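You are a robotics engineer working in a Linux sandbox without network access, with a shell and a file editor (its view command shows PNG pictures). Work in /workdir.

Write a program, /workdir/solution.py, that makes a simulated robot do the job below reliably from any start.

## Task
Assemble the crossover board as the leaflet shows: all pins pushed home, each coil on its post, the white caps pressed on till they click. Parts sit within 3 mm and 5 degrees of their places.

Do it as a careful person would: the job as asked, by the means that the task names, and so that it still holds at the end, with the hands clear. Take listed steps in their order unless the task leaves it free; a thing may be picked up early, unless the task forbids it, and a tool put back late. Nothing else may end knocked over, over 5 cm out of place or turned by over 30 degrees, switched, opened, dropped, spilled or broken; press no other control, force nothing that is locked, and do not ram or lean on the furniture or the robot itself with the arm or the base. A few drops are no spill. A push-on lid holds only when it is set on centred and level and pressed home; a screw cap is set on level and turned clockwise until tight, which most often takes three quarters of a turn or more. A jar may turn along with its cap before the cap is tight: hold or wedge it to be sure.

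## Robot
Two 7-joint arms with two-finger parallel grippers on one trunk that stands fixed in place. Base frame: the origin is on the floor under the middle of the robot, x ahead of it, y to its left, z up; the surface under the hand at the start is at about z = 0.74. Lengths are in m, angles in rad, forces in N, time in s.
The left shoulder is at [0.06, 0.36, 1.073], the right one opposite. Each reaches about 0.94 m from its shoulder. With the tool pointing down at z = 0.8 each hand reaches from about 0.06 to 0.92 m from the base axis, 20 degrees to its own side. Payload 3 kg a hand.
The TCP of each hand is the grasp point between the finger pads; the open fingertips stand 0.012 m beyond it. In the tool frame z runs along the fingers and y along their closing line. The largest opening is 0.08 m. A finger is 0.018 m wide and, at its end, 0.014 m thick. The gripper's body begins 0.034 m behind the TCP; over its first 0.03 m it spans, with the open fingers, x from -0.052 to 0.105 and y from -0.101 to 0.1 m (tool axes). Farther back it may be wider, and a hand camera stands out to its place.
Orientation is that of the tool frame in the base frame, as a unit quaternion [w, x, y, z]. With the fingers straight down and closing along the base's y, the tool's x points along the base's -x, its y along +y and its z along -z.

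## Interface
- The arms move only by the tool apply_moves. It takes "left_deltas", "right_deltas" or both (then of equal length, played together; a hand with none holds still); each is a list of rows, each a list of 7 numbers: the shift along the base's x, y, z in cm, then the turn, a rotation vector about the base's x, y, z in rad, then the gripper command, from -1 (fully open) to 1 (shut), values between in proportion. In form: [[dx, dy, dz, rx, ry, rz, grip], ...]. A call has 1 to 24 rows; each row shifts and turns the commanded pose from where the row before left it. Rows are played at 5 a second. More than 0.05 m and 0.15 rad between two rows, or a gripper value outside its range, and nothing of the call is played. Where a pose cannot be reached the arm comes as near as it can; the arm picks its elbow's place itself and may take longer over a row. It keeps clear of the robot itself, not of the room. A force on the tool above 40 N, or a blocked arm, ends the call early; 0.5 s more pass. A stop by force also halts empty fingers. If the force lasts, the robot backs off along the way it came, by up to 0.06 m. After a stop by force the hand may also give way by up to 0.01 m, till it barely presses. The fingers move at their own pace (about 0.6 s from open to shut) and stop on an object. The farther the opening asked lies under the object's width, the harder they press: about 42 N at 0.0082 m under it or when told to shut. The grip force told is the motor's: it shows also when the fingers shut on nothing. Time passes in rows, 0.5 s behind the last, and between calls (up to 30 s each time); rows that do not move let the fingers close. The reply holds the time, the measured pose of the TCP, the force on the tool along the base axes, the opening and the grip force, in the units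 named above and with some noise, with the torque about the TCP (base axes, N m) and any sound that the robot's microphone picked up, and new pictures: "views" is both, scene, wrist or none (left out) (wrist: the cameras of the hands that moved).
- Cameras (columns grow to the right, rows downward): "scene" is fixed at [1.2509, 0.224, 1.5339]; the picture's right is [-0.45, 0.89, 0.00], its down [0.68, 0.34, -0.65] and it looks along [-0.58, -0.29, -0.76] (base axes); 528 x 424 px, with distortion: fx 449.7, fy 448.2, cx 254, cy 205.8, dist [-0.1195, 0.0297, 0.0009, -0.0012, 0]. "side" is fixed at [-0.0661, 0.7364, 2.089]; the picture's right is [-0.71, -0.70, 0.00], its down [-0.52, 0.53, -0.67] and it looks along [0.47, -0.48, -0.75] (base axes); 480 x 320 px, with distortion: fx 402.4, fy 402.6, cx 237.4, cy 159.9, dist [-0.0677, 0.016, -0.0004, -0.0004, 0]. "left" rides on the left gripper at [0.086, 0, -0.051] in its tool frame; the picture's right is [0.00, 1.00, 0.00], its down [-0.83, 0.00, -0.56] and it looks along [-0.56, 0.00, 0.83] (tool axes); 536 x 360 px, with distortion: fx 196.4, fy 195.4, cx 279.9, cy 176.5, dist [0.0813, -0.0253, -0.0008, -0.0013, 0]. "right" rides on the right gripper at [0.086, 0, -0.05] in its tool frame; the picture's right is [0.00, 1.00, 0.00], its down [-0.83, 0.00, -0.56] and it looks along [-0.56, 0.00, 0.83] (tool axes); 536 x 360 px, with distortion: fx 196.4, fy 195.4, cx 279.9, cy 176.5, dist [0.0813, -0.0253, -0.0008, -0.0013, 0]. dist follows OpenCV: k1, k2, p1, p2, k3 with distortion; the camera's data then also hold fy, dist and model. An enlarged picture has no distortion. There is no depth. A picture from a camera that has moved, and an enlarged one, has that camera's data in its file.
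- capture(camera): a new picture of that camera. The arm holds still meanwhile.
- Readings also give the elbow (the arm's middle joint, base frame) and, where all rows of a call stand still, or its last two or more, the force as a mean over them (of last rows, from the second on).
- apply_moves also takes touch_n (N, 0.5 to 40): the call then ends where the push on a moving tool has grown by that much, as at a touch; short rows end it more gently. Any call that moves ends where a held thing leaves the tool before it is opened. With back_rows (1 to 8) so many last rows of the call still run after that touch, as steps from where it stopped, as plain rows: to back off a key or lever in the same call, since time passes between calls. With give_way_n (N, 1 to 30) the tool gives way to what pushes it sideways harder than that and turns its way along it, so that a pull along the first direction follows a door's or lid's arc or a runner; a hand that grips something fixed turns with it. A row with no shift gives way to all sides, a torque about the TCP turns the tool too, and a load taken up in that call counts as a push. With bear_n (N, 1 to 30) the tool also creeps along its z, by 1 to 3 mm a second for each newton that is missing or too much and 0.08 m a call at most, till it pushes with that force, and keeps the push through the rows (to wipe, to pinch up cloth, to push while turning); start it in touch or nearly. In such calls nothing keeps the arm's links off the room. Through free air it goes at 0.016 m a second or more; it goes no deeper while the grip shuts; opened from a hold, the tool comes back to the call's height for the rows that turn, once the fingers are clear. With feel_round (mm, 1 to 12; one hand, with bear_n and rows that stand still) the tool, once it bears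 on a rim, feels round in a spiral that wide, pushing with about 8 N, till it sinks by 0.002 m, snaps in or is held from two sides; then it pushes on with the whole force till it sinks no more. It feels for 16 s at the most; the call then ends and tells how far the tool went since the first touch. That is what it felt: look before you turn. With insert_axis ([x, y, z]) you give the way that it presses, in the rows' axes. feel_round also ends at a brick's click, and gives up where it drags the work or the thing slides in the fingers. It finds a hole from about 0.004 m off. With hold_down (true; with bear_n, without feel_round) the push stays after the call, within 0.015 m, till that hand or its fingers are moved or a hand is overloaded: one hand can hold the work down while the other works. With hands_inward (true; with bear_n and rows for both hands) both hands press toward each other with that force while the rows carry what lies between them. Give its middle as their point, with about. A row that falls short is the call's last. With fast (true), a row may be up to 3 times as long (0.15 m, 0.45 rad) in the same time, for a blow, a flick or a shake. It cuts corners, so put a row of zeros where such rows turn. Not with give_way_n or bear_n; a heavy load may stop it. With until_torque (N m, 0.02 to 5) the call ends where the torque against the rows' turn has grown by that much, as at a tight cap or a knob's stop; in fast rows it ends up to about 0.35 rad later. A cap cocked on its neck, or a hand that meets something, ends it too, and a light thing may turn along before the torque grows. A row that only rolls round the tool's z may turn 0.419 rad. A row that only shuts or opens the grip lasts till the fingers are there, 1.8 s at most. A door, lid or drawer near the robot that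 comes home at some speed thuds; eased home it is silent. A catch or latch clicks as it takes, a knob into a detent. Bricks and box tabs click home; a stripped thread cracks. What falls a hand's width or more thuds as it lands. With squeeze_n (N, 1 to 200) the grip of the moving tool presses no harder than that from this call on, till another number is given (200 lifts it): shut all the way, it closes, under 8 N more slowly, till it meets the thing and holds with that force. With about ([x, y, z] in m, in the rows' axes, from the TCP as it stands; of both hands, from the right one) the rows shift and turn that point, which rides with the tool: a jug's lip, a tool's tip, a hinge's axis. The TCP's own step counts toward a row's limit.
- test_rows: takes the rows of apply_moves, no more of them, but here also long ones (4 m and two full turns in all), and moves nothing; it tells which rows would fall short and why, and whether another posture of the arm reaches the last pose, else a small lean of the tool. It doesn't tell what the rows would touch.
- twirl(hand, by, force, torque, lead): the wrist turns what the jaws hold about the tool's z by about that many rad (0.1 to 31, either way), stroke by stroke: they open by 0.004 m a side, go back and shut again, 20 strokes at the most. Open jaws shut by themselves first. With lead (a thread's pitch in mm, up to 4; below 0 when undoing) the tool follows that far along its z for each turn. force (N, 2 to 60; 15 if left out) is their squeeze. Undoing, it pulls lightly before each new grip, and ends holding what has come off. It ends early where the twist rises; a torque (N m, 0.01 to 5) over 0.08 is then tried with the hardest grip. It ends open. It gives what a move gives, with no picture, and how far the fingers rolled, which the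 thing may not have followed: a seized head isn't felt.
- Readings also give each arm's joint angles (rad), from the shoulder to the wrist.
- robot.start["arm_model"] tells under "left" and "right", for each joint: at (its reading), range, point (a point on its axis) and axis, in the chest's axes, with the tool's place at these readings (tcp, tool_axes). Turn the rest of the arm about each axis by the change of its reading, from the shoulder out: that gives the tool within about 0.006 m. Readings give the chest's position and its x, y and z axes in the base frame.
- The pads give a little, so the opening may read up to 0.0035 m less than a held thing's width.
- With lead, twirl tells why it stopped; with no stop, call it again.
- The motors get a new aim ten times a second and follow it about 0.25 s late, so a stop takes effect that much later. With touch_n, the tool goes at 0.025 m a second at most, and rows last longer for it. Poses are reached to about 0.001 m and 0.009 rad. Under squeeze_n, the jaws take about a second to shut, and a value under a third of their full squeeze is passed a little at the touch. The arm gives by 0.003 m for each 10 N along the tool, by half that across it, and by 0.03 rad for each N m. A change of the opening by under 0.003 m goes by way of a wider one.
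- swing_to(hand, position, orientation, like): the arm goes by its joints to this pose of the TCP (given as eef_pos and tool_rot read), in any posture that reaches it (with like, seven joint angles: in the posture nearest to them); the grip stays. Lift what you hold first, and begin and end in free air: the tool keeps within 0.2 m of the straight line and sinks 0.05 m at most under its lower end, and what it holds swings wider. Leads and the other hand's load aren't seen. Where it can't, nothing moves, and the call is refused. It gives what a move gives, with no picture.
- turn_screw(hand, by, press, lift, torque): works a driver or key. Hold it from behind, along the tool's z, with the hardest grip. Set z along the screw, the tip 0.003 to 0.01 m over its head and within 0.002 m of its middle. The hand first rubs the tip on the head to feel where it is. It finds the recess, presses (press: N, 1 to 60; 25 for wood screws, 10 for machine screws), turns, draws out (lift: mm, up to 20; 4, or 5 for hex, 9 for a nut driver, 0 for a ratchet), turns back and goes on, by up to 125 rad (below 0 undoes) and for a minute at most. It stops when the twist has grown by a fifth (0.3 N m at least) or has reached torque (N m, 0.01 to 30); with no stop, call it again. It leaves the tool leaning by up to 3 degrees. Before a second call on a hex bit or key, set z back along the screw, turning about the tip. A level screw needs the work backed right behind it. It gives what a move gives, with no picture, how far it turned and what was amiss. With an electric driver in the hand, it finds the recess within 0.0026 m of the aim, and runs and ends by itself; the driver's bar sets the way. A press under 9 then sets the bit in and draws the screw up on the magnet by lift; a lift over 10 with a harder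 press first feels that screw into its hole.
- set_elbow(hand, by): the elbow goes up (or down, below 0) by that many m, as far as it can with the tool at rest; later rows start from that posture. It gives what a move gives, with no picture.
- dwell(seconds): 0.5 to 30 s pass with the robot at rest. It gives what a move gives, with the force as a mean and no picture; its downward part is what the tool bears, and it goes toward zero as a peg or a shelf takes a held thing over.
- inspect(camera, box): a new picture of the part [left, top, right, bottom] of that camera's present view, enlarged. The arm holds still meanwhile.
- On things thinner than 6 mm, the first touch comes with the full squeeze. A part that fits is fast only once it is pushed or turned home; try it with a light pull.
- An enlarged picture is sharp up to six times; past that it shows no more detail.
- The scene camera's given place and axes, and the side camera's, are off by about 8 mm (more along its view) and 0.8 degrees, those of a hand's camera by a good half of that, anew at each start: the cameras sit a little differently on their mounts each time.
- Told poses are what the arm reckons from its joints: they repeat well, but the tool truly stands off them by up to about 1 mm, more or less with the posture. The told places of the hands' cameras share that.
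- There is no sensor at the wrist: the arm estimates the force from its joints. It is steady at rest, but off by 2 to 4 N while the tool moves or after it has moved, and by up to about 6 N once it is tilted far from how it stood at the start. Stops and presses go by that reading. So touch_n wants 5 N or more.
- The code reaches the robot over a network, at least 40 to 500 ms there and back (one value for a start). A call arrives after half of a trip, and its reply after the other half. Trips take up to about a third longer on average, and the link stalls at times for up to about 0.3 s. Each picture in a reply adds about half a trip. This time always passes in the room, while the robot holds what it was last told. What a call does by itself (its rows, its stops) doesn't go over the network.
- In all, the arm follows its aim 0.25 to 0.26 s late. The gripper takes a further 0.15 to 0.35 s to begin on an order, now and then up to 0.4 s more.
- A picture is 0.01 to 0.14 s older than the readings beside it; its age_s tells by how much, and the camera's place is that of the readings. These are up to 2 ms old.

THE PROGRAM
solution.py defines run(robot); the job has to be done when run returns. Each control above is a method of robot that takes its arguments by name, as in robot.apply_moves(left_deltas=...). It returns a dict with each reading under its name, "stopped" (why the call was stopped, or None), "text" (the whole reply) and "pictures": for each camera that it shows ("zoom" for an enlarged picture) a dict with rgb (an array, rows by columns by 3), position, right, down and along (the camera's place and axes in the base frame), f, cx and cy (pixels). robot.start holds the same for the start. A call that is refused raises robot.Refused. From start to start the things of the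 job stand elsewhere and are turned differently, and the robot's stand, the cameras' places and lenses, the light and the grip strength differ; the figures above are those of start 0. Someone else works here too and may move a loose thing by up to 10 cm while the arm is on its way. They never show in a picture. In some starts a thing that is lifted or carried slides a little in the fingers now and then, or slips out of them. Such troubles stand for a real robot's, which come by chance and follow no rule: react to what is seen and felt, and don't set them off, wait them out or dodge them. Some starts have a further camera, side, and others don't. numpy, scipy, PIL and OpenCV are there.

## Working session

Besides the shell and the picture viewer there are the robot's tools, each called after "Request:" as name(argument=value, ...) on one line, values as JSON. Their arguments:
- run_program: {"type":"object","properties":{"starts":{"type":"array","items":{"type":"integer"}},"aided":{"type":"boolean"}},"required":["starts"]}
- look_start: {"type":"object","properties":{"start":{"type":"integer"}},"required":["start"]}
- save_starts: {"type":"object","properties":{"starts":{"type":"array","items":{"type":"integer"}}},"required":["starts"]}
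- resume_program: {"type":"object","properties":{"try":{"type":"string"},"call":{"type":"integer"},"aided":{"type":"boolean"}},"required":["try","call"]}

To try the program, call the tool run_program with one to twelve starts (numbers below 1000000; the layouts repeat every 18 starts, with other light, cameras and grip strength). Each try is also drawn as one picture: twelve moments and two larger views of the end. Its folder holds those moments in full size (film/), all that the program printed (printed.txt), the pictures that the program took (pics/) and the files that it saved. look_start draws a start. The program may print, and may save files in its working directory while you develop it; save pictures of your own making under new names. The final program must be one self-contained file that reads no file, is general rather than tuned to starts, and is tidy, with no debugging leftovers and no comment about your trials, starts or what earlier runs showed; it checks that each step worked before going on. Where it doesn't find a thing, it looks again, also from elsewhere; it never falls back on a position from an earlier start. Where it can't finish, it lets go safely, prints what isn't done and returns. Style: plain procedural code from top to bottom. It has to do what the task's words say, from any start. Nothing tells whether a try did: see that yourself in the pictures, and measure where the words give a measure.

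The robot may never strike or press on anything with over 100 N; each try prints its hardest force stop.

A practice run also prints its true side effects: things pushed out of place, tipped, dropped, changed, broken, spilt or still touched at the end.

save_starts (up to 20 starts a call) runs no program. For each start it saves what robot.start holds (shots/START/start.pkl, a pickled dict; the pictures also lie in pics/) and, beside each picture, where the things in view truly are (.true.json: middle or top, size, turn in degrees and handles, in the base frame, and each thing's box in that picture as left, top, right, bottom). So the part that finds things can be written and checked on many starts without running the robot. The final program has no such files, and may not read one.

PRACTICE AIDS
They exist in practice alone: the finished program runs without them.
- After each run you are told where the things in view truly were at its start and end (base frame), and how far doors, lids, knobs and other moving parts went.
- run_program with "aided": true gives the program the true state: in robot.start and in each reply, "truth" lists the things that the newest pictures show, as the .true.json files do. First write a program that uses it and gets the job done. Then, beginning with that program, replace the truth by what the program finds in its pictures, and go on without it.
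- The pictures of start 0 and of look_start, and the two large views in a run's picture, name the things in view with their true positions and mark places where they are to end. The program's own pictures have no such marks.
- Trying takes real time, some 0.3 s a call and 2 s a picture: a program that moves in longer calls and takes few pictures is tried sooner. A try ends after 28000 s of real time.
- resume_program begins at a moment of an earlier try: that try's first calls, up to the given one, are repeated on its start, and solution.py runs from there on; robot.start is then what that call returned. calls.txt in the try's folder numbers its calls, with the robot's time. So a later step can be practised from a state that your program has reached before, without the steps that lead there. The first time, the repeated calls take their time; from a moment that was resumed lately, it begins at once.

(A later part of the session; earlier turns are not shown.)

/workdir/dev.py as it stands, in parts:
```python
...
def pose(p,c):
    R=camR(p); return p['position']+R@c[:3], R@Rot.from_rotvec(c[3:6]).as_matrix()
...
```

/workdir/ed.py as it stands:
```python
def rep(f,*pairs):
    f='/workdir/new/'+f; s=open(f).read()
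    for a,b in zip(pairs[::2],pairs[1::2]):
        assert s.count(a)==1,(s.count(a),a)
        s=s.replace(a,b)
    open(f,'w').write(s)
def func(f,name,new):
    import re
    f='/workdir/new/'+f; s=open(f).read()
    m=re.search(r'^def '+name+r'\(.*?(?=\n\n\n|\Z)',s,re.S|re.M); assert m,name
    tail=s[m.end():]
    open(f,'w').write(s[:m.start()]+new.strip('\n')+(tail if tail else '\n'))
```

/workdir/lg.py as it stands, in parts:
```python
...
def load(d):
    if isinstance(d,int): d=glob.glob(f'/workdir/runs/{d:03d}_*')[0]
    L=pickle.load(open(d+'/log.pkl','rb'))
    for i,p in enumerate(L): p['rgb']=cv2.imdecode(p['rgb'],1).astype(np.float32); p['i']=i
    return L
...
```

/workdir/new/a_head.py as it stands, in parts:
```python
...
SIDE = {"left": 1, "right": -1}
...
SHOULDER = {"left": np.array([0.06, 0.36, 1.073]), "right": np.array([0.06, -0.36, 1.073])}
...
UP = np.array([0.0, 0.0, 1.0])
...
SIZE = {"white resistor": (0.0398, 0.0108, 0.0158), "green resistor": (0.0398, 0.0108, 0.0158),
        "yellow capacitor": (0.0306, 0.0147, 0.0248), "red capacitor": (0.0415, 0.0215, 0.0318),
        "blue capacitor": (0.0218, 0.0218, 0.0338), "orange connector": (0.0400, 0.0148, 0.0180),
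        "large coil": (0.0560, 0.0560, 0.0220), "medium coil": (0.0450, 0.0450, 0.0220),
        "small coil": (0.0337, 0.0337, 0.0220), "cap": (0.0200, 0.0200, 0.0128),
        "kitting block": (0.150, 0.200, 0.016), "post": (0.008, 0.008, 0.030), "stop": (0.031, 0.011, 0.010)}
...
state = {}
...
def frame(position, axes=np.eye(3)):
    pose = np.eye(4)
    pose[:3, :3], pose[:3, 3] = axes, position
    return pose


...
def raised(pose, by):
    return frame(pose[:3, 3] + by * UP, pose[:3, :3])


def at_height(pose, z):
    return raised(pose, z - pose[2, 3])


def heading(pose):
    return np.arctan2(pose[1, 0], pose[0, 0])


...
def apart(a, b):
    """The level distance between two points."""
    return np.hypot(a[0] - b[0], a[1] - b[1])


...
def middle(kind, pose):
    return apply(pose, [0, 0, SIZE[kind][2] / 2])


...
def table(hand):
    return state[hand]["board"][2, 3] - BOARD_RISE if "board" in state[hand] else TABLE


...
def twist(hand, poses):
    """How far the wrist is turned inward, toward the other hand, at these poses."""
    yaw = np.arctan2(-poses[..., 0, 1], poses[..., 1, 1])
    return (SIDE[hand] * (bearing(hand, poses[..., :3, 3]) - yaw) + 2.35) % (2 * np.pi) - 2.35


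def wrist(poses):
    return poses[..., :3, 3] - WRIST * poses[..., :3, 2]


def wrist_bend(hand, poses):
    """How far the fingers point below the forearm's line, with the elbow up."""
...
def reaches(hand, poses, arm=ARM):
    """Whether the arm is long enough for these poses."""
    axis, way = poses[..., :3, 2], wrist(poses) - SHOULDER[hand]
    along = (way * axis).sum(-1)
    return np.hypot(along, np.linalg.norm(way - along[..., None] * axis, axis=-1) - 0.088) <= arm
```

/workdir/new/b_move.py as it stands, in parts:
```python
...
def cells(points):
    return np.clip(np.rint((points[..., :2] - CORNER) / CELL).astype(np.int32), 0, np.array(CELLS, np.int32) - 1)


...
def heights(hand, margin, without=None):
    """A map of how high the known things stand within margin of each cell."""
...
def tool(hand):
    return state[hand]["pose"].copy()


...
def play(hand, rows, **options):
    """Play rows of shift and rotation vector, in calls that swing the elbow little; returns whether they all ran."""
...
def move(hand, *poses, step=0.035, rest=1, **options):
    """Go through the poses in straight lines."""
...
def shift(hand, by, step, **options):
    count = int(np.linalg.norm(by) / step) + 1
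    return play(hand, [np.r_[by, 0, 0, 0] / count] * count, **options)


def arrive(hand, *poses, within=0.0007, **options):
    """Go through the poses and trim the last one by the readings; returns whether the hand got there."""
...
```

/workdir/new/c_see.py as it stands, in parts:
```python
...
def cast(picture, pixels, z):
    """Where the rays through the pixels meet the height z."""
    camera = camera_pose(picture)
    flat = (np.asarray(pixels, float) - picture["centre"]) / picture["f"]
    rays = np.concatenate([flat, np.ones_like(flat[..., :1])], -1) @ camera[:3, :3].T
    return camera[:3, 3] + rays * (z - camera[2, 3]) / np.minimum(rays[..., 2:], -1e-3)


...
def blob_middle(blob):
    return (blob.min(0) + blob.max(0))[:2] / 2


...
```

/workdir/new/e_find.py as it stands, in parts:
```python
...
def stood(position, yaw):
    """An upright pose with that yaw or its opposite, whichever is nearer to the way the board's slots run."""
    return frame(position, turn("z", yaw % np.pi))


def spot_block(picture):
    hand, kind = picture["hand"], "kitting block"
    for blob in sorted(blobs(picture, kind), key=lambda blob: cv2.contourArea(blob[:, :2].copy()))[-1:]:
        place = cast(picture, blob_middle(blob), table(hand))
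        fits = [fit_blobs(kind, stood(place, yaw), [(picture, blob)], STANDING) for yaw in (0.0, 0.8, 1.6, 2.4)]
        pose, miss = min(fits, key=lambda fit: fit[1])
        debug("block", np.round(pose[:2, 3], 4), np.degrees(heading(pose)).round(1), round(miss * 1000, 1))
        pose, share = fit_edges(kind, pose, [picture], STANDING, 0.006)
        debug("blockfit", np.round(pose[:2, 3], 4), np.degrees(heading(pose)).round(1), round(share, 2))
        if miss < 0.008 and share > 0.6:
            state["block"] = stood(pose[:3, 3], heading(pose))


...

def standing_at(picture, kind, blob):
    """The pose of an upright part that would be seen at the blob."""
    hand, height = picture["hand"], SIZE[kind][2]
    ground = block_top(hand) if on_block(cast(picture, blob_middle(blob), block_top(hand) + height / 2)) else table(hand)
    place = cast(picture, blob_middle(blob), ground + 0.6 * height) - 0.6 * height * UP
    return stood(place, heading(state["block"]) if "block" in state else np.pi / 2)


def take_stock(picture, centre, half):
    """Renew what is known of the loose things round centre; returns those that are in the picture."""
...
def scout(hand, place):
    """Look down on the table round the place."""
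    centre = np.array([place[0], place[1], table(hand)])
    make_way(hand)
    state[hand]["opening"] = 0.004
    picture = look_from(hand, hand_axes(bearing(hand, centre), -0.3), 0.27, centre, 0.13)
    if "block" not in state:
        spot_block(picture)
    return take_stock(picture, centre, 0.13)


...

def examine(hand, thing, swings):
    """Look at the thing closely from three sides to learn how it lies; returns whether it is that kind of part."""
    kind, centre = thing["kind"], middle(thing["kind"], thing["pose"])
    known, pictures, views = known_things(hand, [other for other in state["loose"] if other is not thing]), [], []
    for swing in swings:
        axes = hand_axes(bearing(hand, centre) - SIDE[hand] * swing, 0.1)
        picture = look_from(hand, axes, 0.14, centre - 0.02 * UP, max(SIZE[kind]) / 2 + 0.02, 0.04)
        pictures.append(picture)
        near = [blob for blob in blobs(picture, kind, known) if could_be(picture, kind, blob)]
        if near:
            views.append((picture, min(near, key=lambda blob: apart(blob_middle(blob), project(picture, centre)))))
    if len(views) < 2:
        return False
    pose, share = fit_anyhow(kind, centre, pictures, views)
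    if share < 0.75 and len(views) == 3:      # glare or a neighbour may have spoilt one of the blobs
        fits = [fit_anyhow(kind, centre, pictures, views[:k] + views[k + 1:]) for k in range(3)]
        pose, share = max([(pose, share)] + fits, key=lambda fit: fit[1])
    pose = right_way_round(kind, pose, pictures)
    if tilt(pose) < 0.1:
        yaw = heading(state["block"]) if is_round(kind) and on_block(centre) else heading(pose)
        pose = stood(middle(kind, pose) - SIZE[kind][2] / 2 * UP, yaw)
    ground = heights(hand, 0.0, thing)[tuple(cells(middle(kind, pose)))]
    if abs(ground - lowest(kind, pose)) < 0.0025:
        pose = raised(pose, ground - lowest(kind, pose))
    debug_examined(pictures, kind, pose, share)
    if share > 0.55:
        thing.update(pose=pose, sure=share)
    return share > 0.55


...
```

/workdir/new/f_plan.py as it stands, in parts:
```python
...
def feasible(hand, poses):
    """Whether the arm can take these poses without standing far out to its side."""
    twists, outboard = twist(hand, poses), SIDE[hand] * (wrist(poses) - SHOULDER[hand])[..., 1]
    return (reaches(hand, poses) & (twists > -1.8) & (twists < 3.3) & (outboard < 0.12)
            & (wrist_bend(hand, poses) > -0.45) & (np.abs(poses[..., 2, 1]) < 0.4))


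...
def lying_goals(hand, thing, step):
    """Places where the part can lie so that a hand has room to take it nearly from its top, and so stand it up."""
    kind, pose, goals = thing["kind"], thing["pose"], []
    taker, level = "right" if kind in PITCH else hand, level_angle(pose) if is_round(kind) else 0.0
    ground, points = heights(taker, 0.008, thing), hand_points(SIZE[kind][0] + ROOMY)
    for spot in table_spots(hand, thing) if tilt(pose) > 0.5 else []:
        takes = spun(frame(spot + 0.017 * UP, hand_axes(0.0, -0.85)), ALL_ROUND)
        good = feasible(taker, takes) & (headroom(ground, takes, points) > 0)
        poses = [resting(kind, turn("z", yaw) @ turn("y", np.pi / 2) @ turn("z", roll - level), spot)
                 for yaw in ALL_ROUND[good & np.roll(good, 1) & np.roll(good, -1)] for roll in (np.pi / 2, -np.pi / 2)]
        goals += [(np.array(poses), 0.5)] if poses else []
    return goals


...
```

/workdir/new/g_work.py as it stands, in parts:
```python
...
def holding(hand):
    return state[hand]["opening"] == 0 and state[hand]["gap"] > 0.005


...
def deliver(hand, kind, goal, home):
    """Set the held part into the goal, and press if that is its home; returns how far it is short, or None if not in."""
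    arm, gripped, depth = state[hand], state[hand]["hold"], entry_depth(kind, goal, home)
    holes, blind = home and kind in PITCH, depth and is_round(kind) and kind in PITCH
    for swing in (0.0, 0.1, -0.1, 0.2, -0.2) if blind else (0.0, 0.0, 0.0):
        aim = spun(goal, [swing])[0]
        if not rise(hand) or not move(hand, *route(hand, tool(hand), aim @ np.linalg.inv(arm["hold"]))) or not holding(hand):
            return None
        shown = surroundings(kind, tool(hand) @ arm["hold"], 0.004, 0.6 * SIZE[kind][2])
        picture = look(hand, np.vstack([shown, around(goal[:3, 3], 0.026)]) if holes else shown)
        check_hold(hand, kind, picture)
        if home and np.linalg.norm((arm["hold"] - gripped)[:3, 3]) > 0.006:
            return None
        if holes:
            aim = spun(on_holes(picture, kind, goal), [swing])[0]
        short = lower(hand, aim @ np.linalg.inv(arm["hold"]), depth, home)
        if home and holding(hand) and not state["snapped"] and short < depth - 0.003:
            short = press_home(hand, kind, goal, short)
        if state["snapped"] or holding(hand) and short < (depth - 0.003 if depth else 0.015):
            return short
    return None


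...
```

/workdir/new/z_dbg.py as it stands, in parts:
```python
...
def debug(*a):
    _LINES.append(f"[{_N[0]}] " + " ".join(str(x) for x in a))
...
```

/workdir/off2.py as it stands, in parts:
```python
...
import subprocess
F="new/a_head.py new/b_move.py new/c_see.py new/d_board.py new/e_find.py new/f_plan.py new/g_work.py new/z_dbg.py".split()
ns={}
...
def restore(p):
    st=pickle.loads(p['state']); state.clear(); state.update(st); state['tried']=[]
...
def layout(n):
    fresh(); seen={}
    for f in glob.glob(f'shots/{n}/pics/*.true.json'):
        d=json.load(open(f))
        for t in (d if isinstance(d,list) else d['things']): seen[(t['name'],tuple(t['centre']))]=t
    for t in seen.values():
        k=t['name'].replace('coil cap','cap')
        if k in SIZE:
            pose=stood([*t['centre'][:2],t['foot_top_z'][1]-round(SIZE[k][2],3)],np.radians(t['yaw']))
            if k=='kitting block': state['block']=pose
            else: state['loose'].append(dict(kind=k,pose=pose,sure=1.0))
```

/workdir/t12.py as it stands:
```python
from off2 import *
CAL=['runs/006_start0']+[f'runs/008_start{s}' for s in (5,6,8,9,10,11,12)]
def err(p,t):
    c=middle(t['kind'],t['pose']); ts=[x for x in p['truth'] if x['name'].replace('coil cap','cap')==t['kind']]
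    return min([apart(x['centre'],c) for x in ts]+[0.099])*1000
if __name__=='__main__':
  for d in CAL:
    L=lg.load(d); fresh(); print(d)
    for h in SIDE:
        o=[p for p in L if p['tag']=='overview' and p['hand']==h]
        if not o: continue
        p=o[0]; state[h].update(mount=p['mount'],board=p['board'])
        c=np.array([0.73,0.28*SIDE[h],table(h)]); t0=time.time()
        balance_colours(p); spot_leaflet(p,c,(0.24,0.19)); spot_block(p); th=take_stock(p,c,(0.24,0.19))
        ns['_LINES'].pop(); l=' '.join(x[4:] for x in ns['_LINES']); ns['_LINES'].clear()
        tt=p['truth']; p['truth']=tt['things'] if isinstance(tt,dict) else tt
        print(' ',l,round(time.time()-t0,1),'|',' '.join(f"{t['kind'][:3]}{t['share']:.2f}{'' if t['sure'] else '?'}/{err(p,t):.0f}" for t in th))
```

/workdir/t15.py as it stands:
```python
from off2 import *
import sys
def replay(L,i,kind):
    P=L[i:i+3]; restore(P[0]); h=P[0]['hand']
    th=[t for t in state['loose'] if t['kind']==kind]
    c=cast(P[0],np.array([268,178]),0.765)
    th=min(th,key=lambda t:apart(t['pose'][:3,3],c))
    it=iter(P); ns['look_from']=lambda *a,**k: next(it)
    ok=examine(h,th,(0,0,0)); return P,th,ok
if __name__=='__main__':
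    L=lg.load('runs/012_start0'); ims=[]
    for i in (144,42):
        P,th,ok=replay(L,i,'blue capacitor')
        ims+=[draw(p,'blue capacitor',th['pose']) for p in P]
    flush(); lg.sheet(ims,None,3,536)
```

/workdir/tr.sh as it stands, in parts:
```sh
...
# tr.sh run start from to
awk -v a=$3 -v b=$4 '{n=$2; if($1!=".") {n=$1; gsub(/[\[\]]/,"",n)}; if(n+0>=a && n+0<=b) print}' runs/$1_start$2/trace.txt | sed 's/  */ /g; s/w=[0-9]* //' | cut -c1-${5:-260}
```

View /workdir/pics/m.png

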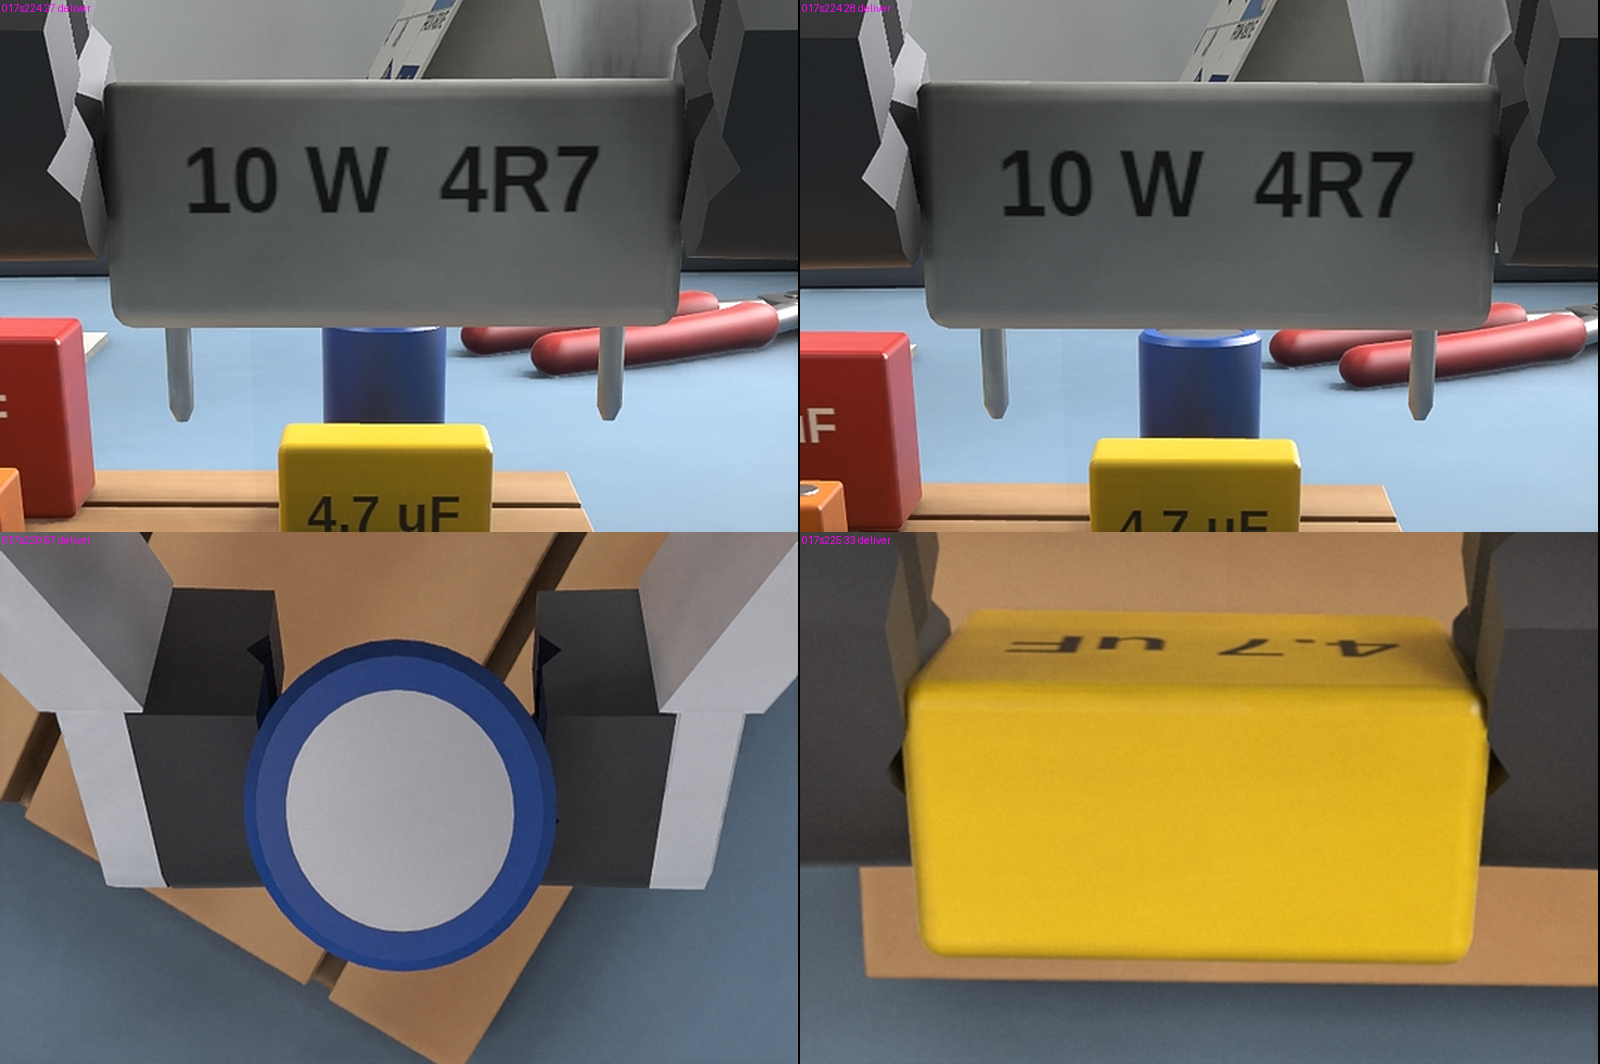

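```bash
cd /workdir && python3 t18.py 017s227:80:81 017s231:114:115 017s231:140:141 2>&1 | cut -c1-400
```

```text
017s227:80:81 cap 0.4
[0] seen p80 cap 0.727 -0.094 q0.63?; cap 0.684 0.025 q0.60?; cap 0.796 -0.017 q0.48?; cap 0.794 -0.102 q0.46?; cap 0.832 -0.139 q0.44?; cap 0.729 -0.001 q0.31?; cap 0.683 -0.052 q0.28?
[0] ends cap [0.14  0.109] [0.   3.14]
[0] examined p81 cap [ 0.7967 -0.1021  0.75  ] z [0. 0. 1.] x [-1.    0.08  0.  ] q0.20 err=[ 21.7   1.9 -35. ] true yaw -17.0 tilt 87
False 0.7
017s231:114:115 cap 0.2
[0] seen p114 cap 0.699 -0.011 q0.99?; cap 0.770 -0.028 q0.84?; cap 0.730 -0.123 q0.37?; cap 0.727 0.086 q0.36?; cap 0.677 -0.090 q0.31?; cap 0.674 0.100 q0.30?; cap 0.677 0.041 q0.23?
False 0.1
017s231:140:141 cap 0.2
[0] seen p140 cap 0.699 -0.011 q1.00?; cap 0.769 -0.027 q0.98?; cap 0.727 0.086 q0.47?; cap 0.671 0.102 q0.30?; cap 0.677 0.041 q0.27?; cap 0.677 -0.090 q0.26?
[0] ends cap [0.14 0.42] [0.   3.14]
[0] examined p141 cap [ 0.7615 -0.0229  0.7593] z [ 0. -0. -1.] x [0.18 0.98 0.  ] q0.73 err=[-0.5 -0.9  0.3] true yaw -135.0 tilt 180
True 0.7
```

View /workdir/pics/m.png

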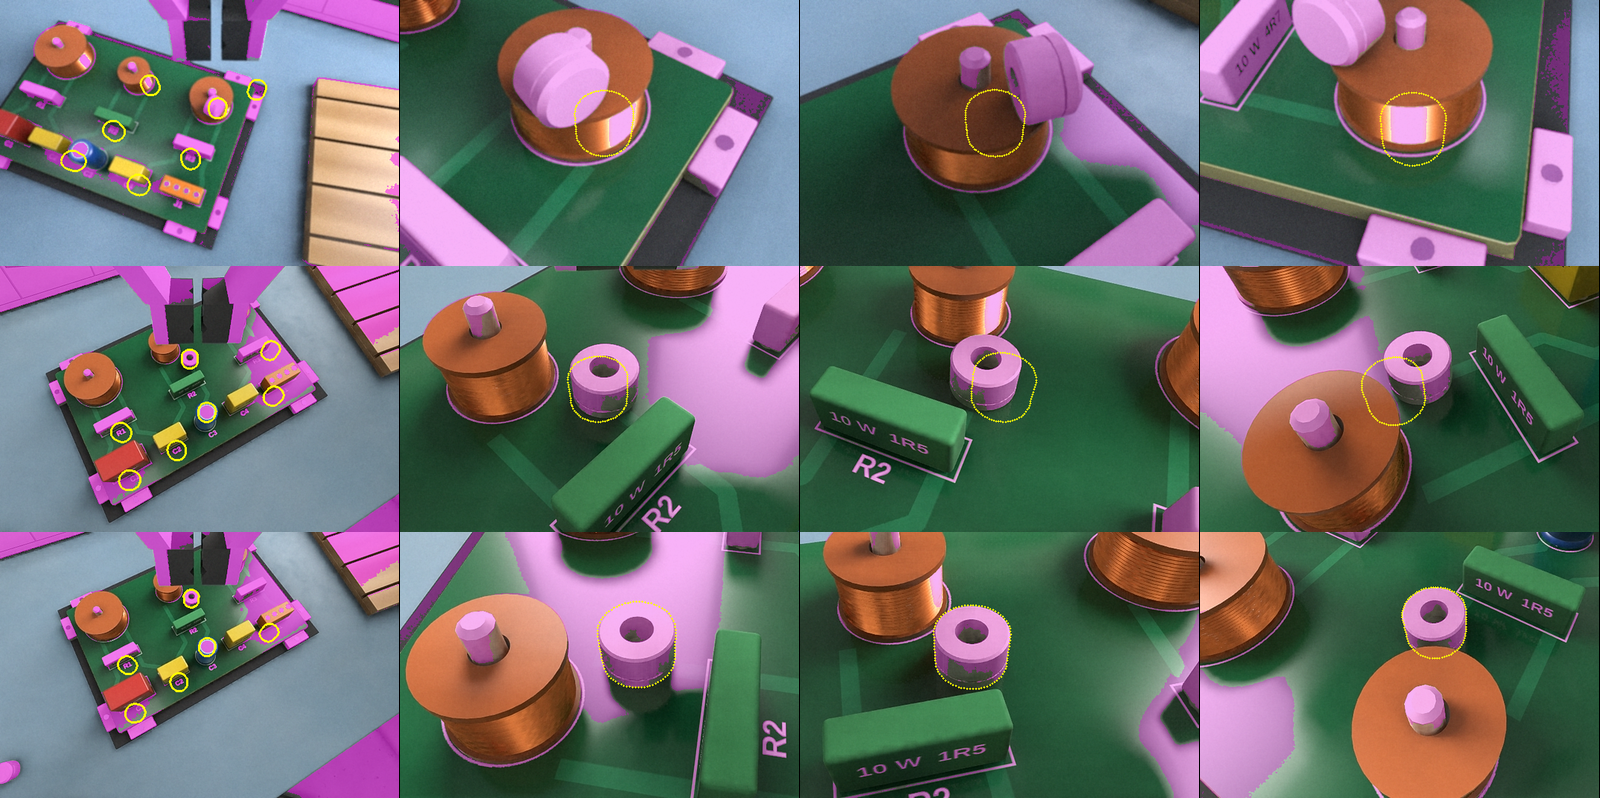

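```bash
cd /workdir && awk '/examined p40 /,/examined p49 /' runs/017_start231/trace.txt | sed 's/  */ /g; s/w=[0-9]* //' | cut -c1-300 | grep -v "n=[0-9] \[" | head -40; grep test_rows runs/017_start225/trace.txt | cut -c1-230 | head -14; grep "plan stan" runs/017_start225/trace.txt | cut -c1-200
```

```text
[233] examined p40 yellow capacitor [ 0.5699 -0.0304 0.7471] z [ 0.86 -0.51 0. ] x [0.51 0.86 0. ] q0.93 err=[-0.1 0.3 0.1] true yaw -120.0 tilt 90
[238] plan stan x left yellow capacitor [ 0.572 -0.032 0.757] tw-0.12 lean-36 roll-0 -> [ 0.647 -0.261 0.774] tw-0.68 lean43 roll-0 tilt11 [3.3, 3.1]
 . 244 picture 43 pick
[244] near p43 [-0.6 -1.3 0. ] -0.1deg q0.98 err=[-0.8 -0.9 0.1] true yaw -120.0 tilt 90
 . 245 t=371.5 l n=11 {'touch_n': 8} [0.5726, -0.0327, 0.7578] F=[-1.1, -1.4, 1.6] gap=0.041 elb=0.17 q6=1.65 
 . 261 picture 44 deliver
[261] hold p44 [ 0. -1.2 0.3] 0.0deg q0.93 gap0.0302 err=[ 0.4 -0.8 0.2] true yaw -99.0 tilt 13
 . 262 t=390.2 l n=13 {'touch_n': 8} [0.6443, -0.2565, 0.8346] F=[1.5, 0.9, -0.6] gap=0.0302 elb=0.08 q6=0.43 left hand out of reach, approached as far as the arm can: row 1 (row 1: the arm would meet the other arm; short by 0.004 m and 0.035 rad)
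[262] touch 60.6 False
 . 265 picture 45 deliver
[265] hold p45 [0. 0.1 0.2] 0.0deg q0.97 gap0.0302 err=[ 0.1 -0.7 0.1] true yaw -99.0 tilt 13
 . 266 t=393.5 l n=13 {'touch_n': 8} [0.6443, -0.2565, 0.8346] F=[1.7, 0.9, -0.4] gap=0.0302 elb=0.08 q6=0.43 left hand out of reach, approached as far as the arm can: row 1 (row 1: the arm would meet the other arm; short by 0.004 m and 0.035 rad)
[266] touch 60.8 False
 . 269 picture 46 deliver
[269] hold p46 [0. 0.1 0. ] 0.0deg q0.96 gap0.0302 err=[ 0.1 -0.6 0.1] true yaw -99.0 tilt 13
 . 270 t=396.9 l n=13 {'touch_n': 8} [0.6443, -0.2564, 0.8346] F=[1.6, 1.2, 0.1] gap=0.0302 elb=0.08 q6=0.43 left hand out of reach, approached as far as the arm can: row 1 (row 1: the arm would meet the other arm; short by 0.004 m and 0.035 rad)
[270] touch 60.8 False
 . 283 picture 47 deliver
[283] hold p47 [ 0. -0.2 0.1] 0.0deg q0.98 gap0.0302 err=[-0. -1. -0.4] true yaw -120.0 tilt 90
 . 284 t=413.8 l n=17 {'touch_n': 8} [0.5723, -0.0326, 0.7595] F=[-0.2, -0.7, 0.8] gap=0.0302 elb=0.17 q6=1.66 
 . 286 t=416.0 l n=8 {'touch_n': 6} [0.573, -0.0318, 0.7581] F=[-0.8, -0.7, 2.2] gap=0.0302 elb=0.17 q6=1.66 stopped in row 3 (left hand): the force on the tool changed by as much as was asked; the commanded pose now lies on the row's line, as far along as the tool got
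[286] touch 0.4 False
 . 298 picture 48 scout
[298] seen p48 medium 0.589 0.086 q0.99; yellow 0.569 -0.031 q0.61?
 . 302 picture 49 examine
 . 303 t=442.7 r n=13 [0.5864, -0.0361, 0.8108] F=[-0.1, 1.1, 0.5] gap=0.0043 elb=-0.22 q6=0.50 
 . 304 picture 50 examine
 . 306 t=448.1 r n=10 [0.5661, -0.0191, 0.8114] F=[-0.4, 0.5, 1.0] gap=0.0043 elb=-0.28 q6=0.58 
 . 307 t=449.3 ELBOW r [0.5662, -0.0194, 0.8109] [0.2759, -0.252, 1.292] None
 . 309 t=452.4 ELBOW r [0.5602, -0.0148, 0.8106] [0.2879, -0.271, 1.289] None
 . 310 picture 51 examine
[310] ends yellow capacitor [0.23 0.011] [1.57 1.57]
[310] examined p49 yellow capacitor [ 0.5704 -0.03 0.7471] z [ 0.87 -0.5 0. ] x [0.5 0.87 0. ] q0.94 err=[0.4 0.8 0.1] true yaw -120.0 tilt 90
[243] test_rows left hand would fall short: row 6, 7 (row 6: the arm would meet the other arm; short by 0.017 m and 0.908 rad; another posture of the arm reaches the last pose)
[244] test_rows left hand would fall short: row 6, 7, 8 (row 6: the arm would meet the other arm; short by 0.026 m and 1.326 rad; another posture of the arm reaches the last pose)
[245] test_rows left hand would fall short: row 6, 7 (row 6: the arm would meet the other arm; short by 0.027 m and 1.326 rad; another posture of the arm reaches the last pose)
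[246] test_rows left hand would fall short: row 6, 7, 8 (row 6: the arm would meet the other arm; short by 0.019 m and 1.292 rad; another posture of the arm reaches the last pose)
[247] test_rows left hand would fall short: row 6, 7, 8 (row 6: the arm would meet the other arm; short by 0.02 m and 1.344 rad; another posture of the arm reaches the last pose)
[248] test_rows left hand would fall short: row 6, 7 (row 6: the arm would meet the other arm; short by 0.018 m and 1.292 rad; another posture of the arm reaches the last pose)
[249] test_rows left hand would fall short: row 5, 6, 7 (row 5: the arm is stretched; short by 0.004 m and 0.122 rad; another posture of the arm reaches the last pose)
[250] test_rows left hand would fall short: row 6, 7, 8 (row 6: the arm would meet the other arm; short by 0.033 m and 1.361 rad; another posture of the arm reaches the last pose)
[251] test_rows left hand would fall short: row 5, 6, 7 (row 5: the arm is stretched; short by 0.003 m and 0.105 rad; another posture of the arm reaches the last pose)
[252] test_rows left hand would fall short: row 5, 6, 7 (row 5: the arm is stretched; short by 0.003 m and 0.087 rad; another posture of the arm reaches the last pose)
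[253] test_rows left hand would fall short: row 5, 6, 7 (row 5: the arm would meet the other arm; short by 0.003 m and 0.122 rad; another posture of the arm reaches the last pose)
[254] test_rows left hand would fall short: row 5, 6, 7 (row 5: the arm would meet the other arm; short by 0.003 m and 0.087 rad; another posture of the arm reaches the last pose)
[297] test_rows left hand would fall short: row 2, 3, 4, 5, 6, 7 (row 2: the arm would meet the other arm; short by 0.036 m and 0.017 rad; another posture of the arm reaches the last pose)
[298] test_rows left hand would fall short: row 5, 6, 7 (row 5: the arm would meet the other arm; short by 0.022 m and 1.449 rad; another posture of the arm reaches the last pose)
[185] plan stan x right yellow capacitor [ 0.593 -0.153  0.757] tw1.98 lean24 roll0 -> [ 0.622 -0.213  0.777] tw-0.26 lean-55 roll0 tilt11 [3.3]
[254] plan stan x right yellow capacitor [ 0.589 -0.208  0.773] tw-0.26 lean30 roll0 -> [ 0.622 -0.253  0.777] tw-0.19 lean-49 roll0 tilt11 [3.2]
[308] plan stan x right yellow capacitor [ 0.587 -0.258  0.773] tw-0.11 lean30 roll-0 -> [ 0.622 -0.213  0.777] tw-0.26 lean-49 roll-0 tilt11 [3.2]
[379] plan stan x right yellow capacitor [ 0.582 -0.214  0.773] tw-0.29 lean30 roll0 -> [ 0.622 -0.253  0.78 ] tw-0.19 lean-49 roll-0 tilt11 [3.8]
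[487] plan stan x right yellow capacitor [ 0.6   -0.285  0.773] tw-0.18 lean27 roll-0 -> [ 0.605 -0.202  0.774] tw-0.40 lean-52 roll0 tilt11 [3.1]
[913] plan stan x right cap [ 0.568 -0.034  0.757] tw0.74 lean27 roll0 -> [ 0.598 -0.026  0.758] tw1.54 lean-53 roll-0 tilt10 [4.0, 4.1]
[1076] plan stan x right cap [ 0.595 -0.037  0.757] tw0.26 lean27 roll0 -> [ 0.57  -0.026  0.758] tw0.99 lean-53 roll0 tilt10 [4.0, 4.2]
```

```bash
cd /workdir && cp -r new new_bak_018 && python3 - <<'E'
from ed import *
rep('f_plan.py',
'''        goals += [(np.array(poses), 0.5)] if poses else []''',
'''        goals += [(np.array(poses), 0.2 if kind == "cap" else 0.5)] if poses else []''',
'''    """Whether the arm can take these poses without standing far out to its side."""
    twists, outboard = twist(hand, poses), SIDE[hand] * (wrist(poses) - SHOULDER[hand])[..., 1]
    return (reaches(hand, poses) & (twists > -1.8) & (twists < 3.3) & (outboard < 0.12)
            & (wrist_bend(hand, poses) > -0.45) & (np.abs(poses[..., 2, 1]) < 0.4))''',
'''    """Whether the arm can take these poses without standing far out to its side or meeting the other arm."""
    twists, outboard = twist(hand, poses), SIDE[hand] * (wrist(poses) - SHOULDER[hand])[..., 1]
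    return (reaches(hand, poses) & (twists > -1.8) & (twists < 3.3) & (wrist_bend(hand, poses) > -0.45)
            & (outboard < 0.12) & (SIDE[hand] * poses[..., 1, 3] > -0.2) & (np.abs(poses[..., 2, 1]) < 0.4))''')
func('g_work.py','lower','''
def touch_down(hand, target, depth):
    """Let the part down by touch; returns whether it stopped beside its way in, about depth short of the target."""
    above = at_height(target, max(tool(hand)[2, 3], target[2, 3] + depth + 0.003))
    if arrive(hand, above, raised(target, depth + 0.003), step=0.005, touch_n=8):
        move(hand, raised(target, -0.02), step=0.003, rest=0, touch_n=6)
    short = tool(hand)[2, 3] - target[2, 3]
    debug("touch", round(short * 1000, 1), state["snapped"])
    return depth > 0 and holding(hand) and not state["snapped"] and depth - 0.003 < short < depth + 0.004


def lower(hand, target, depth, home):
    """Set the part down, feeling for its holes, post or groove if need be; returns how far it stays short."""
    missed = touch_down(hand, target, depth)
    if missed and home:
        play(hand, [np.zeros(6)] * 3, bear_n=12, feel_round=4, insert_axis=[0, 0, -1])
        debug("felt", np.round((tool(hand) - target)[:3, 3] * 1000, 1), state["snapped"])
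    for across in (0.002, -0.002, 0.004, -0.004):
        if missed and not home:               # dab, since feeling round would drag the loose block along
            shift(hand, 0.004 * UP, 0.005)
            missed = touch_down(hand, frame(across * state["block"][:3, 1]) @ target, depth)
            debug("dab", across, missed)
    return tool(hand)[2, 3] - target[2, 3]
''')
rep('g_work.py','''    for swing in (0.0, 0.1, -0.1, 0.2, -0.2) if blind else (0.0, 0.0, 0.0):''',
'''    for swing in np.array([0, 1, -1, 2, -2] if blind else [0, 0, 0]) * (0.1 if home else 0.2):''')
func('e_find.py','standing_at','''
def standing_at(picture, kind, blob):
    """The pose of an upright part that would be seen at the blob, standing on whatever is there."""
    levels, rise = table(picture["hand"]) + 0.002 * np.arange(25, -1, -1), 0.6 * SIZE[kind][2]
    places = cast(picture, blob_middle(blob), levels[:, None] + rise) - rise * UP
    landed = heights(picture["hand"], 0.0)[tuple(cells(places).T)] > levels - 0.001
    return stood(places[landed.argmax()], heading(state["block"]) if "block" in state else np.pi / 2)
''')
rep('e_find.py','''    if "block" not in state:
        spot_block(picture)
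    return take_stock(picture, centre, 0.13)''','''    spot_block(picture)
    return take_stock(picture, centre, 0.13)''',
'''def examine(hand, thing, swings):''','''def encloses(kind, pose, point):
    """Whether the point is well inside the thing."""
    return (np.abs((point - middle(kind, pose)) @ pose[:3, :3]) < 0.4 * np.array(SIZE[kind])).all()


def examine(hand, thing, swings):''',
'''    if share > 0.55:
        thing.update(pose=pose, sure=share)
    return share > 0.55''','''    if share < 0.55 or any(encloses(*other, middle(kind, pose)) for other in known if other[0] != "post"):
        return False
    thing.update(pose=pose, sure=share)
    return True''')
E
python3 t18.py 017s227:80: 017s231:114: 017s230:60: 017s231:60: 2>&1 | cut -c1-400; cat t20.py | head -60
```

```text
017s227:80: cap 0.4
[0] seen p80 cap 0.777 -0.107 q0.80?; cap 0.682 -0.005 q0.68?; cap 0.724 -0.096 q0.52?; cap 0.790 -0.023 q0.49?; cap 0.829 -0.139 q0.43?; cap 0.726 -0.009 q0.29?; cap 0.682 -0.061 q0.29?
017s231:114: cap 0.3
[0] seen p114 cap 0.763 -0.024 q1.00?; cap 0.722 0.084 q0.68?; cap 0.688 0.000 q0.63?; cap 0.672 0.097 q0.40?; cap 0.725 -0.113 q0.34?; cap 0.675 -0.082 q0.23?; cap 0.675 0.041 q0.20?
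017s230:60: orange connector 0.1
[0] seen p60 medium 0.594 0.137 q1.00
017s231:60: orange connector 0.4
[0] seen p60 blue c 0.792 -0.360 q0.94; red ca 0.801 -0.283 q0.97; orange 0.752 -0.277 q0.92
# Monte-Carlo of fallen poses -> plan chains
from t19 import *
from scipy.optimize import minimize
def surf(kind):
    L,W,H=SIZE[kind]
    if is_round(kind):
        a=np.linspace(0,2*np.pi,40,endpoint=False); P=[np.c_[r*np.cos(a),r*np.sin(a),np.full(40,z)] for r,z in [(W/2,z) for z in np.linspace(0,H,9)]+[(W/2*f,z) for f in (0,.25,.5,.75) for z in (0,H)]]
        P=np.vstack(P)
    else:
        g=np.stack(np.meshgrid(*[np.linspace(a,b,int((b-a)/0.003)+2) for a,b in ((-L/2,L/2),(-W/2,W/2),(0,H))]),-1); g[1:-1,1:-1,1:-1]=np.nan; P=g[~np.isnan(g[...,0])]
    return np.vstack([P,pins(kind)])-[0,0,H/2]
def fall(kind,xy,rng,ground):
    P=surf(kind); R0=Rotation.random(random_state=rng.integers(1<<30)).as_matrix()
    def h(x):
        Q=P@(cv2.Rodrigues(np.array(x[:3]))[0]@R0).T+[xy[0]+0.02*x[3],xy[1]+0.02*x[4],0]; at=cells(Q)
        return (ground[at[:,0],at[:,1]]-Q[:,2]).max()
    x=np.zeros(5); best=h(x); pen=lambda x,y:0.3*0.02*np.hypot(*(x-y)[3:])
    for s in (0.25,0.12,0.05,0.02,0.008):
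        for _ in range(250):
            y=x+rng.normal(size=5)*s*rng.integers(0,2,5); v=h(y)
            if v+pen(x,y)<best: x,best=y,v
    R=cv2.Rodrigues(x[:3])[0]@R0
    return frame([xy[0]+0.02*x[3],xy[1]+0.02*x[4],best],R)@frame(-SIZE[kind][2]/2*UP)
if __name__=='__main__':
  seed,N=map(int,sys.argv[1:3]); bad=[]
  for s in range(seed,seed+N):
    rng=np.random.default_rng(s); n=rng.integers(18); layout(n)
    if 'block' not in state or len(state['loose'])<14: continue
    for h in SIDE: state[h]['leaflet']=(0.862 if n in(8,12) else 0.90,0.25*SIDE[h])
    k=rng.integers(14)
    for step in list(STEPS)[:k+1]:
        kind=STEPS[step][0]; th=min([t for t in state['loose'] if t['kind']==kind],key=lambda t:apart(t['pose'][:3,3],SHOULDER['right' if kind in PITCH else 'left']))
        forget(th); state['done'].append(step)
    state['done'].pop(); f=np.clip(rng.uniform(-0.2,1.2),0,1)
    xy=(th['pose'][:2,3]*(1-f)+seat('left',step)[:2,3]*f)+rng.normal(size=2)*0.02
    th['pose']=fall(kind,xy,rng,heights('left',0.0))
    if tilt(th['pose'])>3.0 and kind in COILS: th['pose']=th['pose']@frame(SIZE[kind][2]*UP,turn('x',np.pi))
    state['loose'].append(th); p0=th['pose'].copy(); t0=time.time()
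    out=chain(step,th,False)
    ok=out[-1].startswith('seat')
    print(s,n,step,np.round(middle(kind,p0),3),np.round(p0[2,:3],2),' '.join(out),round(time.time()-t0),'' if ok else 'BAD',flush=True)
```

```bash
cd /workdir && (python3 t16.py survey '017s*' '016s*' 2>&1 | tail -30)
```

```text
runs/016_start200 26 white resistor 0.48 99
runs/016_start200 26 white resistor 0.34 99
runs/016_start202 36 orange connector 0.48 99
runs/016_start211 22 white resistor 0.21 24
runs/016_start211 25 white resistor 1.0 3
runs/016_start211 25 white resistor 0.46 99
runs/016_start214 20 green resistor 0.41 13
runs/017_start224 56 white resistor 0.96 5
runs/017_start224 62 white resistor 0.22 99
runs/017_start225 62 yellow capacitor 0.81 2
runs/017_start227 102 cap 0.51 99
runs/017_start227 131 cap 0.48 61
runs/017_start227 131 cap 0.36 24
runs/017_start231 136 cap 0.42 99
large coil        74 min [1.  0.3] median [1.  1.3] max [1.   3.55]
medium coil       44 min [0.98 0.17] median [1.   1.15] max [1.   3.07]
small coil        59 min [0.92 0.07] median [1.   0.93] max [1.   2.29]
cap               313 min [0.9 0.1] median [1.   1.27] max [1.   3.41]
white resistor    86 min [0.66 0.11] median [1.   1.05] max [ 1.   13.52]
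yellow capacitor  190 min [0.8  0.12] median [1.   1.44] max [1.  3.9]
red capacitor     158 min [0.7  0.14] median [0.99 1.33] max [1.   2.91]
blue capacitor    141 min [0.82 0.14] median [0.99 1.06] max [1.   2.75]
green resistor    45 min [0.93 0.19] median [0.99 1.21] max [1.   4.59]
orange connector  123 min [0.76 0.21] median [0.92 1.4 ] max [0.99 2.88]
```

```bash
cd /workdir && grep -v '^   \.' runs/017_start230/trace.txt | awk '/DROP J1/,/FAILED/' | grep "seen\|exam" | cut -c1-200 | head -20; cat > t25.py <<'E'
# scouts: block fit vs truth, and sure things vs truth
from off2 import *
from t12 import err
import sys
dirs=sorted(sum([glob.glob('runs/'+a.replace('s','_start')) for a in sys.argv[1:]],[]))
n=0;k=0
for d in dirs:
    for p in lg.load(d):
        if p['tag'] not in('scout','survey'): continue
        restore(p); h=p['hand']
        if 'gain' not in state[h]: continue
        old=state.get('block'); n+=1
        spot_block(p)
        if state.get('block') is not old:
            k+=1; t=[t for t in p['truth'] if t['name']=='kitting block']
            e=apart(state['block'][:3,3],t[0]['centre'])*1000 if t else 99
            a=(np.degrees(heading(state['block']))-t[0]['yaw']+90)%180-90 if t else 99
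            if e>2.5 or abs(a)>1.2: print(d,p['i'],p['tag'],'block',round(e,1),round(a,1))
        c,half=(cast(p,np.array([268,178]),table(h)),0.13) if p['tag']=='scout' else (np.array([0.73,0.23 if h=="left" else -0.27,table(h)]),(0.24,0.19))
        for t in take_stock(p,c,half):
            if t['sure'] and err(p,t)>4: print(d,p['i'],p['tag'],t['kind'],round(t['share'],2),round(err(p,t),1),np.round(t['pose'][:3,3],3))
print(n,k)
E
time python3 t25.py '017s*'
```

```text
[430] seen p69 red ca 0.857 -0.268 q0.97
[435] seen p70 blue c 0.829 -0.337 q0.99; red ca 0.856 -0.267 q0.87
[441] seen p71 
[452] seen p72 large  0.839 0.213 q1.00; medium 0.594 0.134 q1.00; small  0.723 0.282 q1.00; cap 0.626 0.187 q1.00; cap 0.671 0.373 q1.00; cap 0.608 0.275 q1.00; orange 0.594 0.134 q0.32?; orange 0.84
[466] examined p73 orange connector [0.591  0.1472 0.7601] z [0.97 0.26 0.  ] x [ 0.  0. -1.] q0.30 err=[-190.3  295.3    0.1] true yaw 93.0 tilt 153
[476] examined p76 orange connector [0.8178 0.2111 0.7704] z [ 0.99 -0.1   0.  ] x [ 0. -0. -1.] q0.32 err=[ 36.3 360.5  10.4] true yaw 93.0 tilt 153
[483] seen p79 orange 0.584 0.120 q0.29?
[496] examined p80 orange connector [0.5889 0.1253 0.7586] z [0.57 0.82 0.  ] x [ 0.  0. -1.] q0.27 err=[-191.   271.4   -1.4] true yaw 93.0 tilt 153
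[504] seen p83 
[512] seen p84 
[515] seen p85 
[518] seen p86 red ca 0.857 -0.268 q0.89
[521] seen p87 blue c 0.829 -0.337 q0.91
[527] seen p88 medium 0.594 0.134 q1.00; small  0.723 0.283 q0.92; cap 0.626 0.187 q1.00; cap 0.608 0.275 q1.00; orange 0.723 0.282 q0.36?; orange 0.585 0.142 q0.27?
[538] examined p89 orange connector [0.591  0.1452 0.7521] z [ 1.   -0.09  0.  ] x [ 0. -0. -1.] q0.28 err=[-190.5  294.5   -7.9] true yaw 93.0 tilt 153
[548] examined p92 orange connector [0.7202 0.2862 0.7518] z [1.  0.1 0. ] x [ 0.  0. -1.] q0.29 err=[-61.3 434.9  -8.2] true yaw 93.0 tilt 153
[554] seen p95 cap 0.671 0.373 q1.00
[557] seen p96 large  0.838 0.213 q1.00; small  0.723 0.283 q1.00; orange 0.839 0.214 q0.28?
[568] examined p97 orange connector [0.8258 0.2251 0.7514] z [0.89 0.45 0.  ] x [ 0.  0. -1.] q0.30 err=[ 44.7 372.5  -8.6] true yaw 93.0 tilt 153
[574] seen p100 
runs/017_start221 51 scout cap 0.67 99.0 [ 0.593 -0.041  0.741]
runs/017_start230 31 scout white resistor 0.7 11.3 [ 0.721 -0.202  0.756]
370 106
real	1m59.986s
user	2m1.590s
sys	0m4.736s
```

```bash
cd /workdir && python3 t18.py 017s230:69: 017s230:70: 017s230:71: 017s230:83: 017s221:51: 017s230:31: 017s230:85: 017s230:86: 2>&1 | cut -c1-300; python3 - <<'E'
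from off2 import *
from t12 import err
for d in glob.glob('runs/017_start*'):
    for p in lg.load(d):
        if p['tag']!='survey': continue
        restore(p); h=p['hand']
        if 'gain' not in state[h] or h=='left': continue
        spot_block(p)
        for t in take_stock(p,np.array([0.73,-0.27,table(h)]),(0.24,0.19)):
            if t['sure'] and err(p,t)>4: print(d,p['i'],t['kind'],t['share'],err(p,t))
E
```

```text
017s230:69: orange connector 0.5
[0] seen p69 red ca 0.857 -0.268 q0.97; orange 0.778 -0.136 q0.80?
017s230:70: orange connector 0.3
[0] seen p70 blue c 0.829 -0.337 q0.99; red ca 0.856 -0.267 q0.87
017s230:71: orange connector 0.4
[0] seen p71 orange 0.774 -0.132 q0.58?
017s230:83: orange connector 0.4
[0] seen p83 
017s221:51: white resistor 0.2
[0] seen p51 cap 0.593 -0.041 q0.67; white  0.598 -0.032 q0.29?
017s230:31: green resistor 0.3
[0] seen p31 white  0.717 -0.211 q1.00; yellow 0.764 -0.230 q1.00; yellow 0.783 -0.318 q0.94; green  0.688 -0.285 q0.98; white  0.721 -0.202 q0.70
017s230:85: orange connector 0.1
[0] seen p85 
017s230:86: orange connector 0.2
[0] seen p86 red ca 0.857 -0.268 q0.89; orange 0.779 -0.134 q0.52?
```

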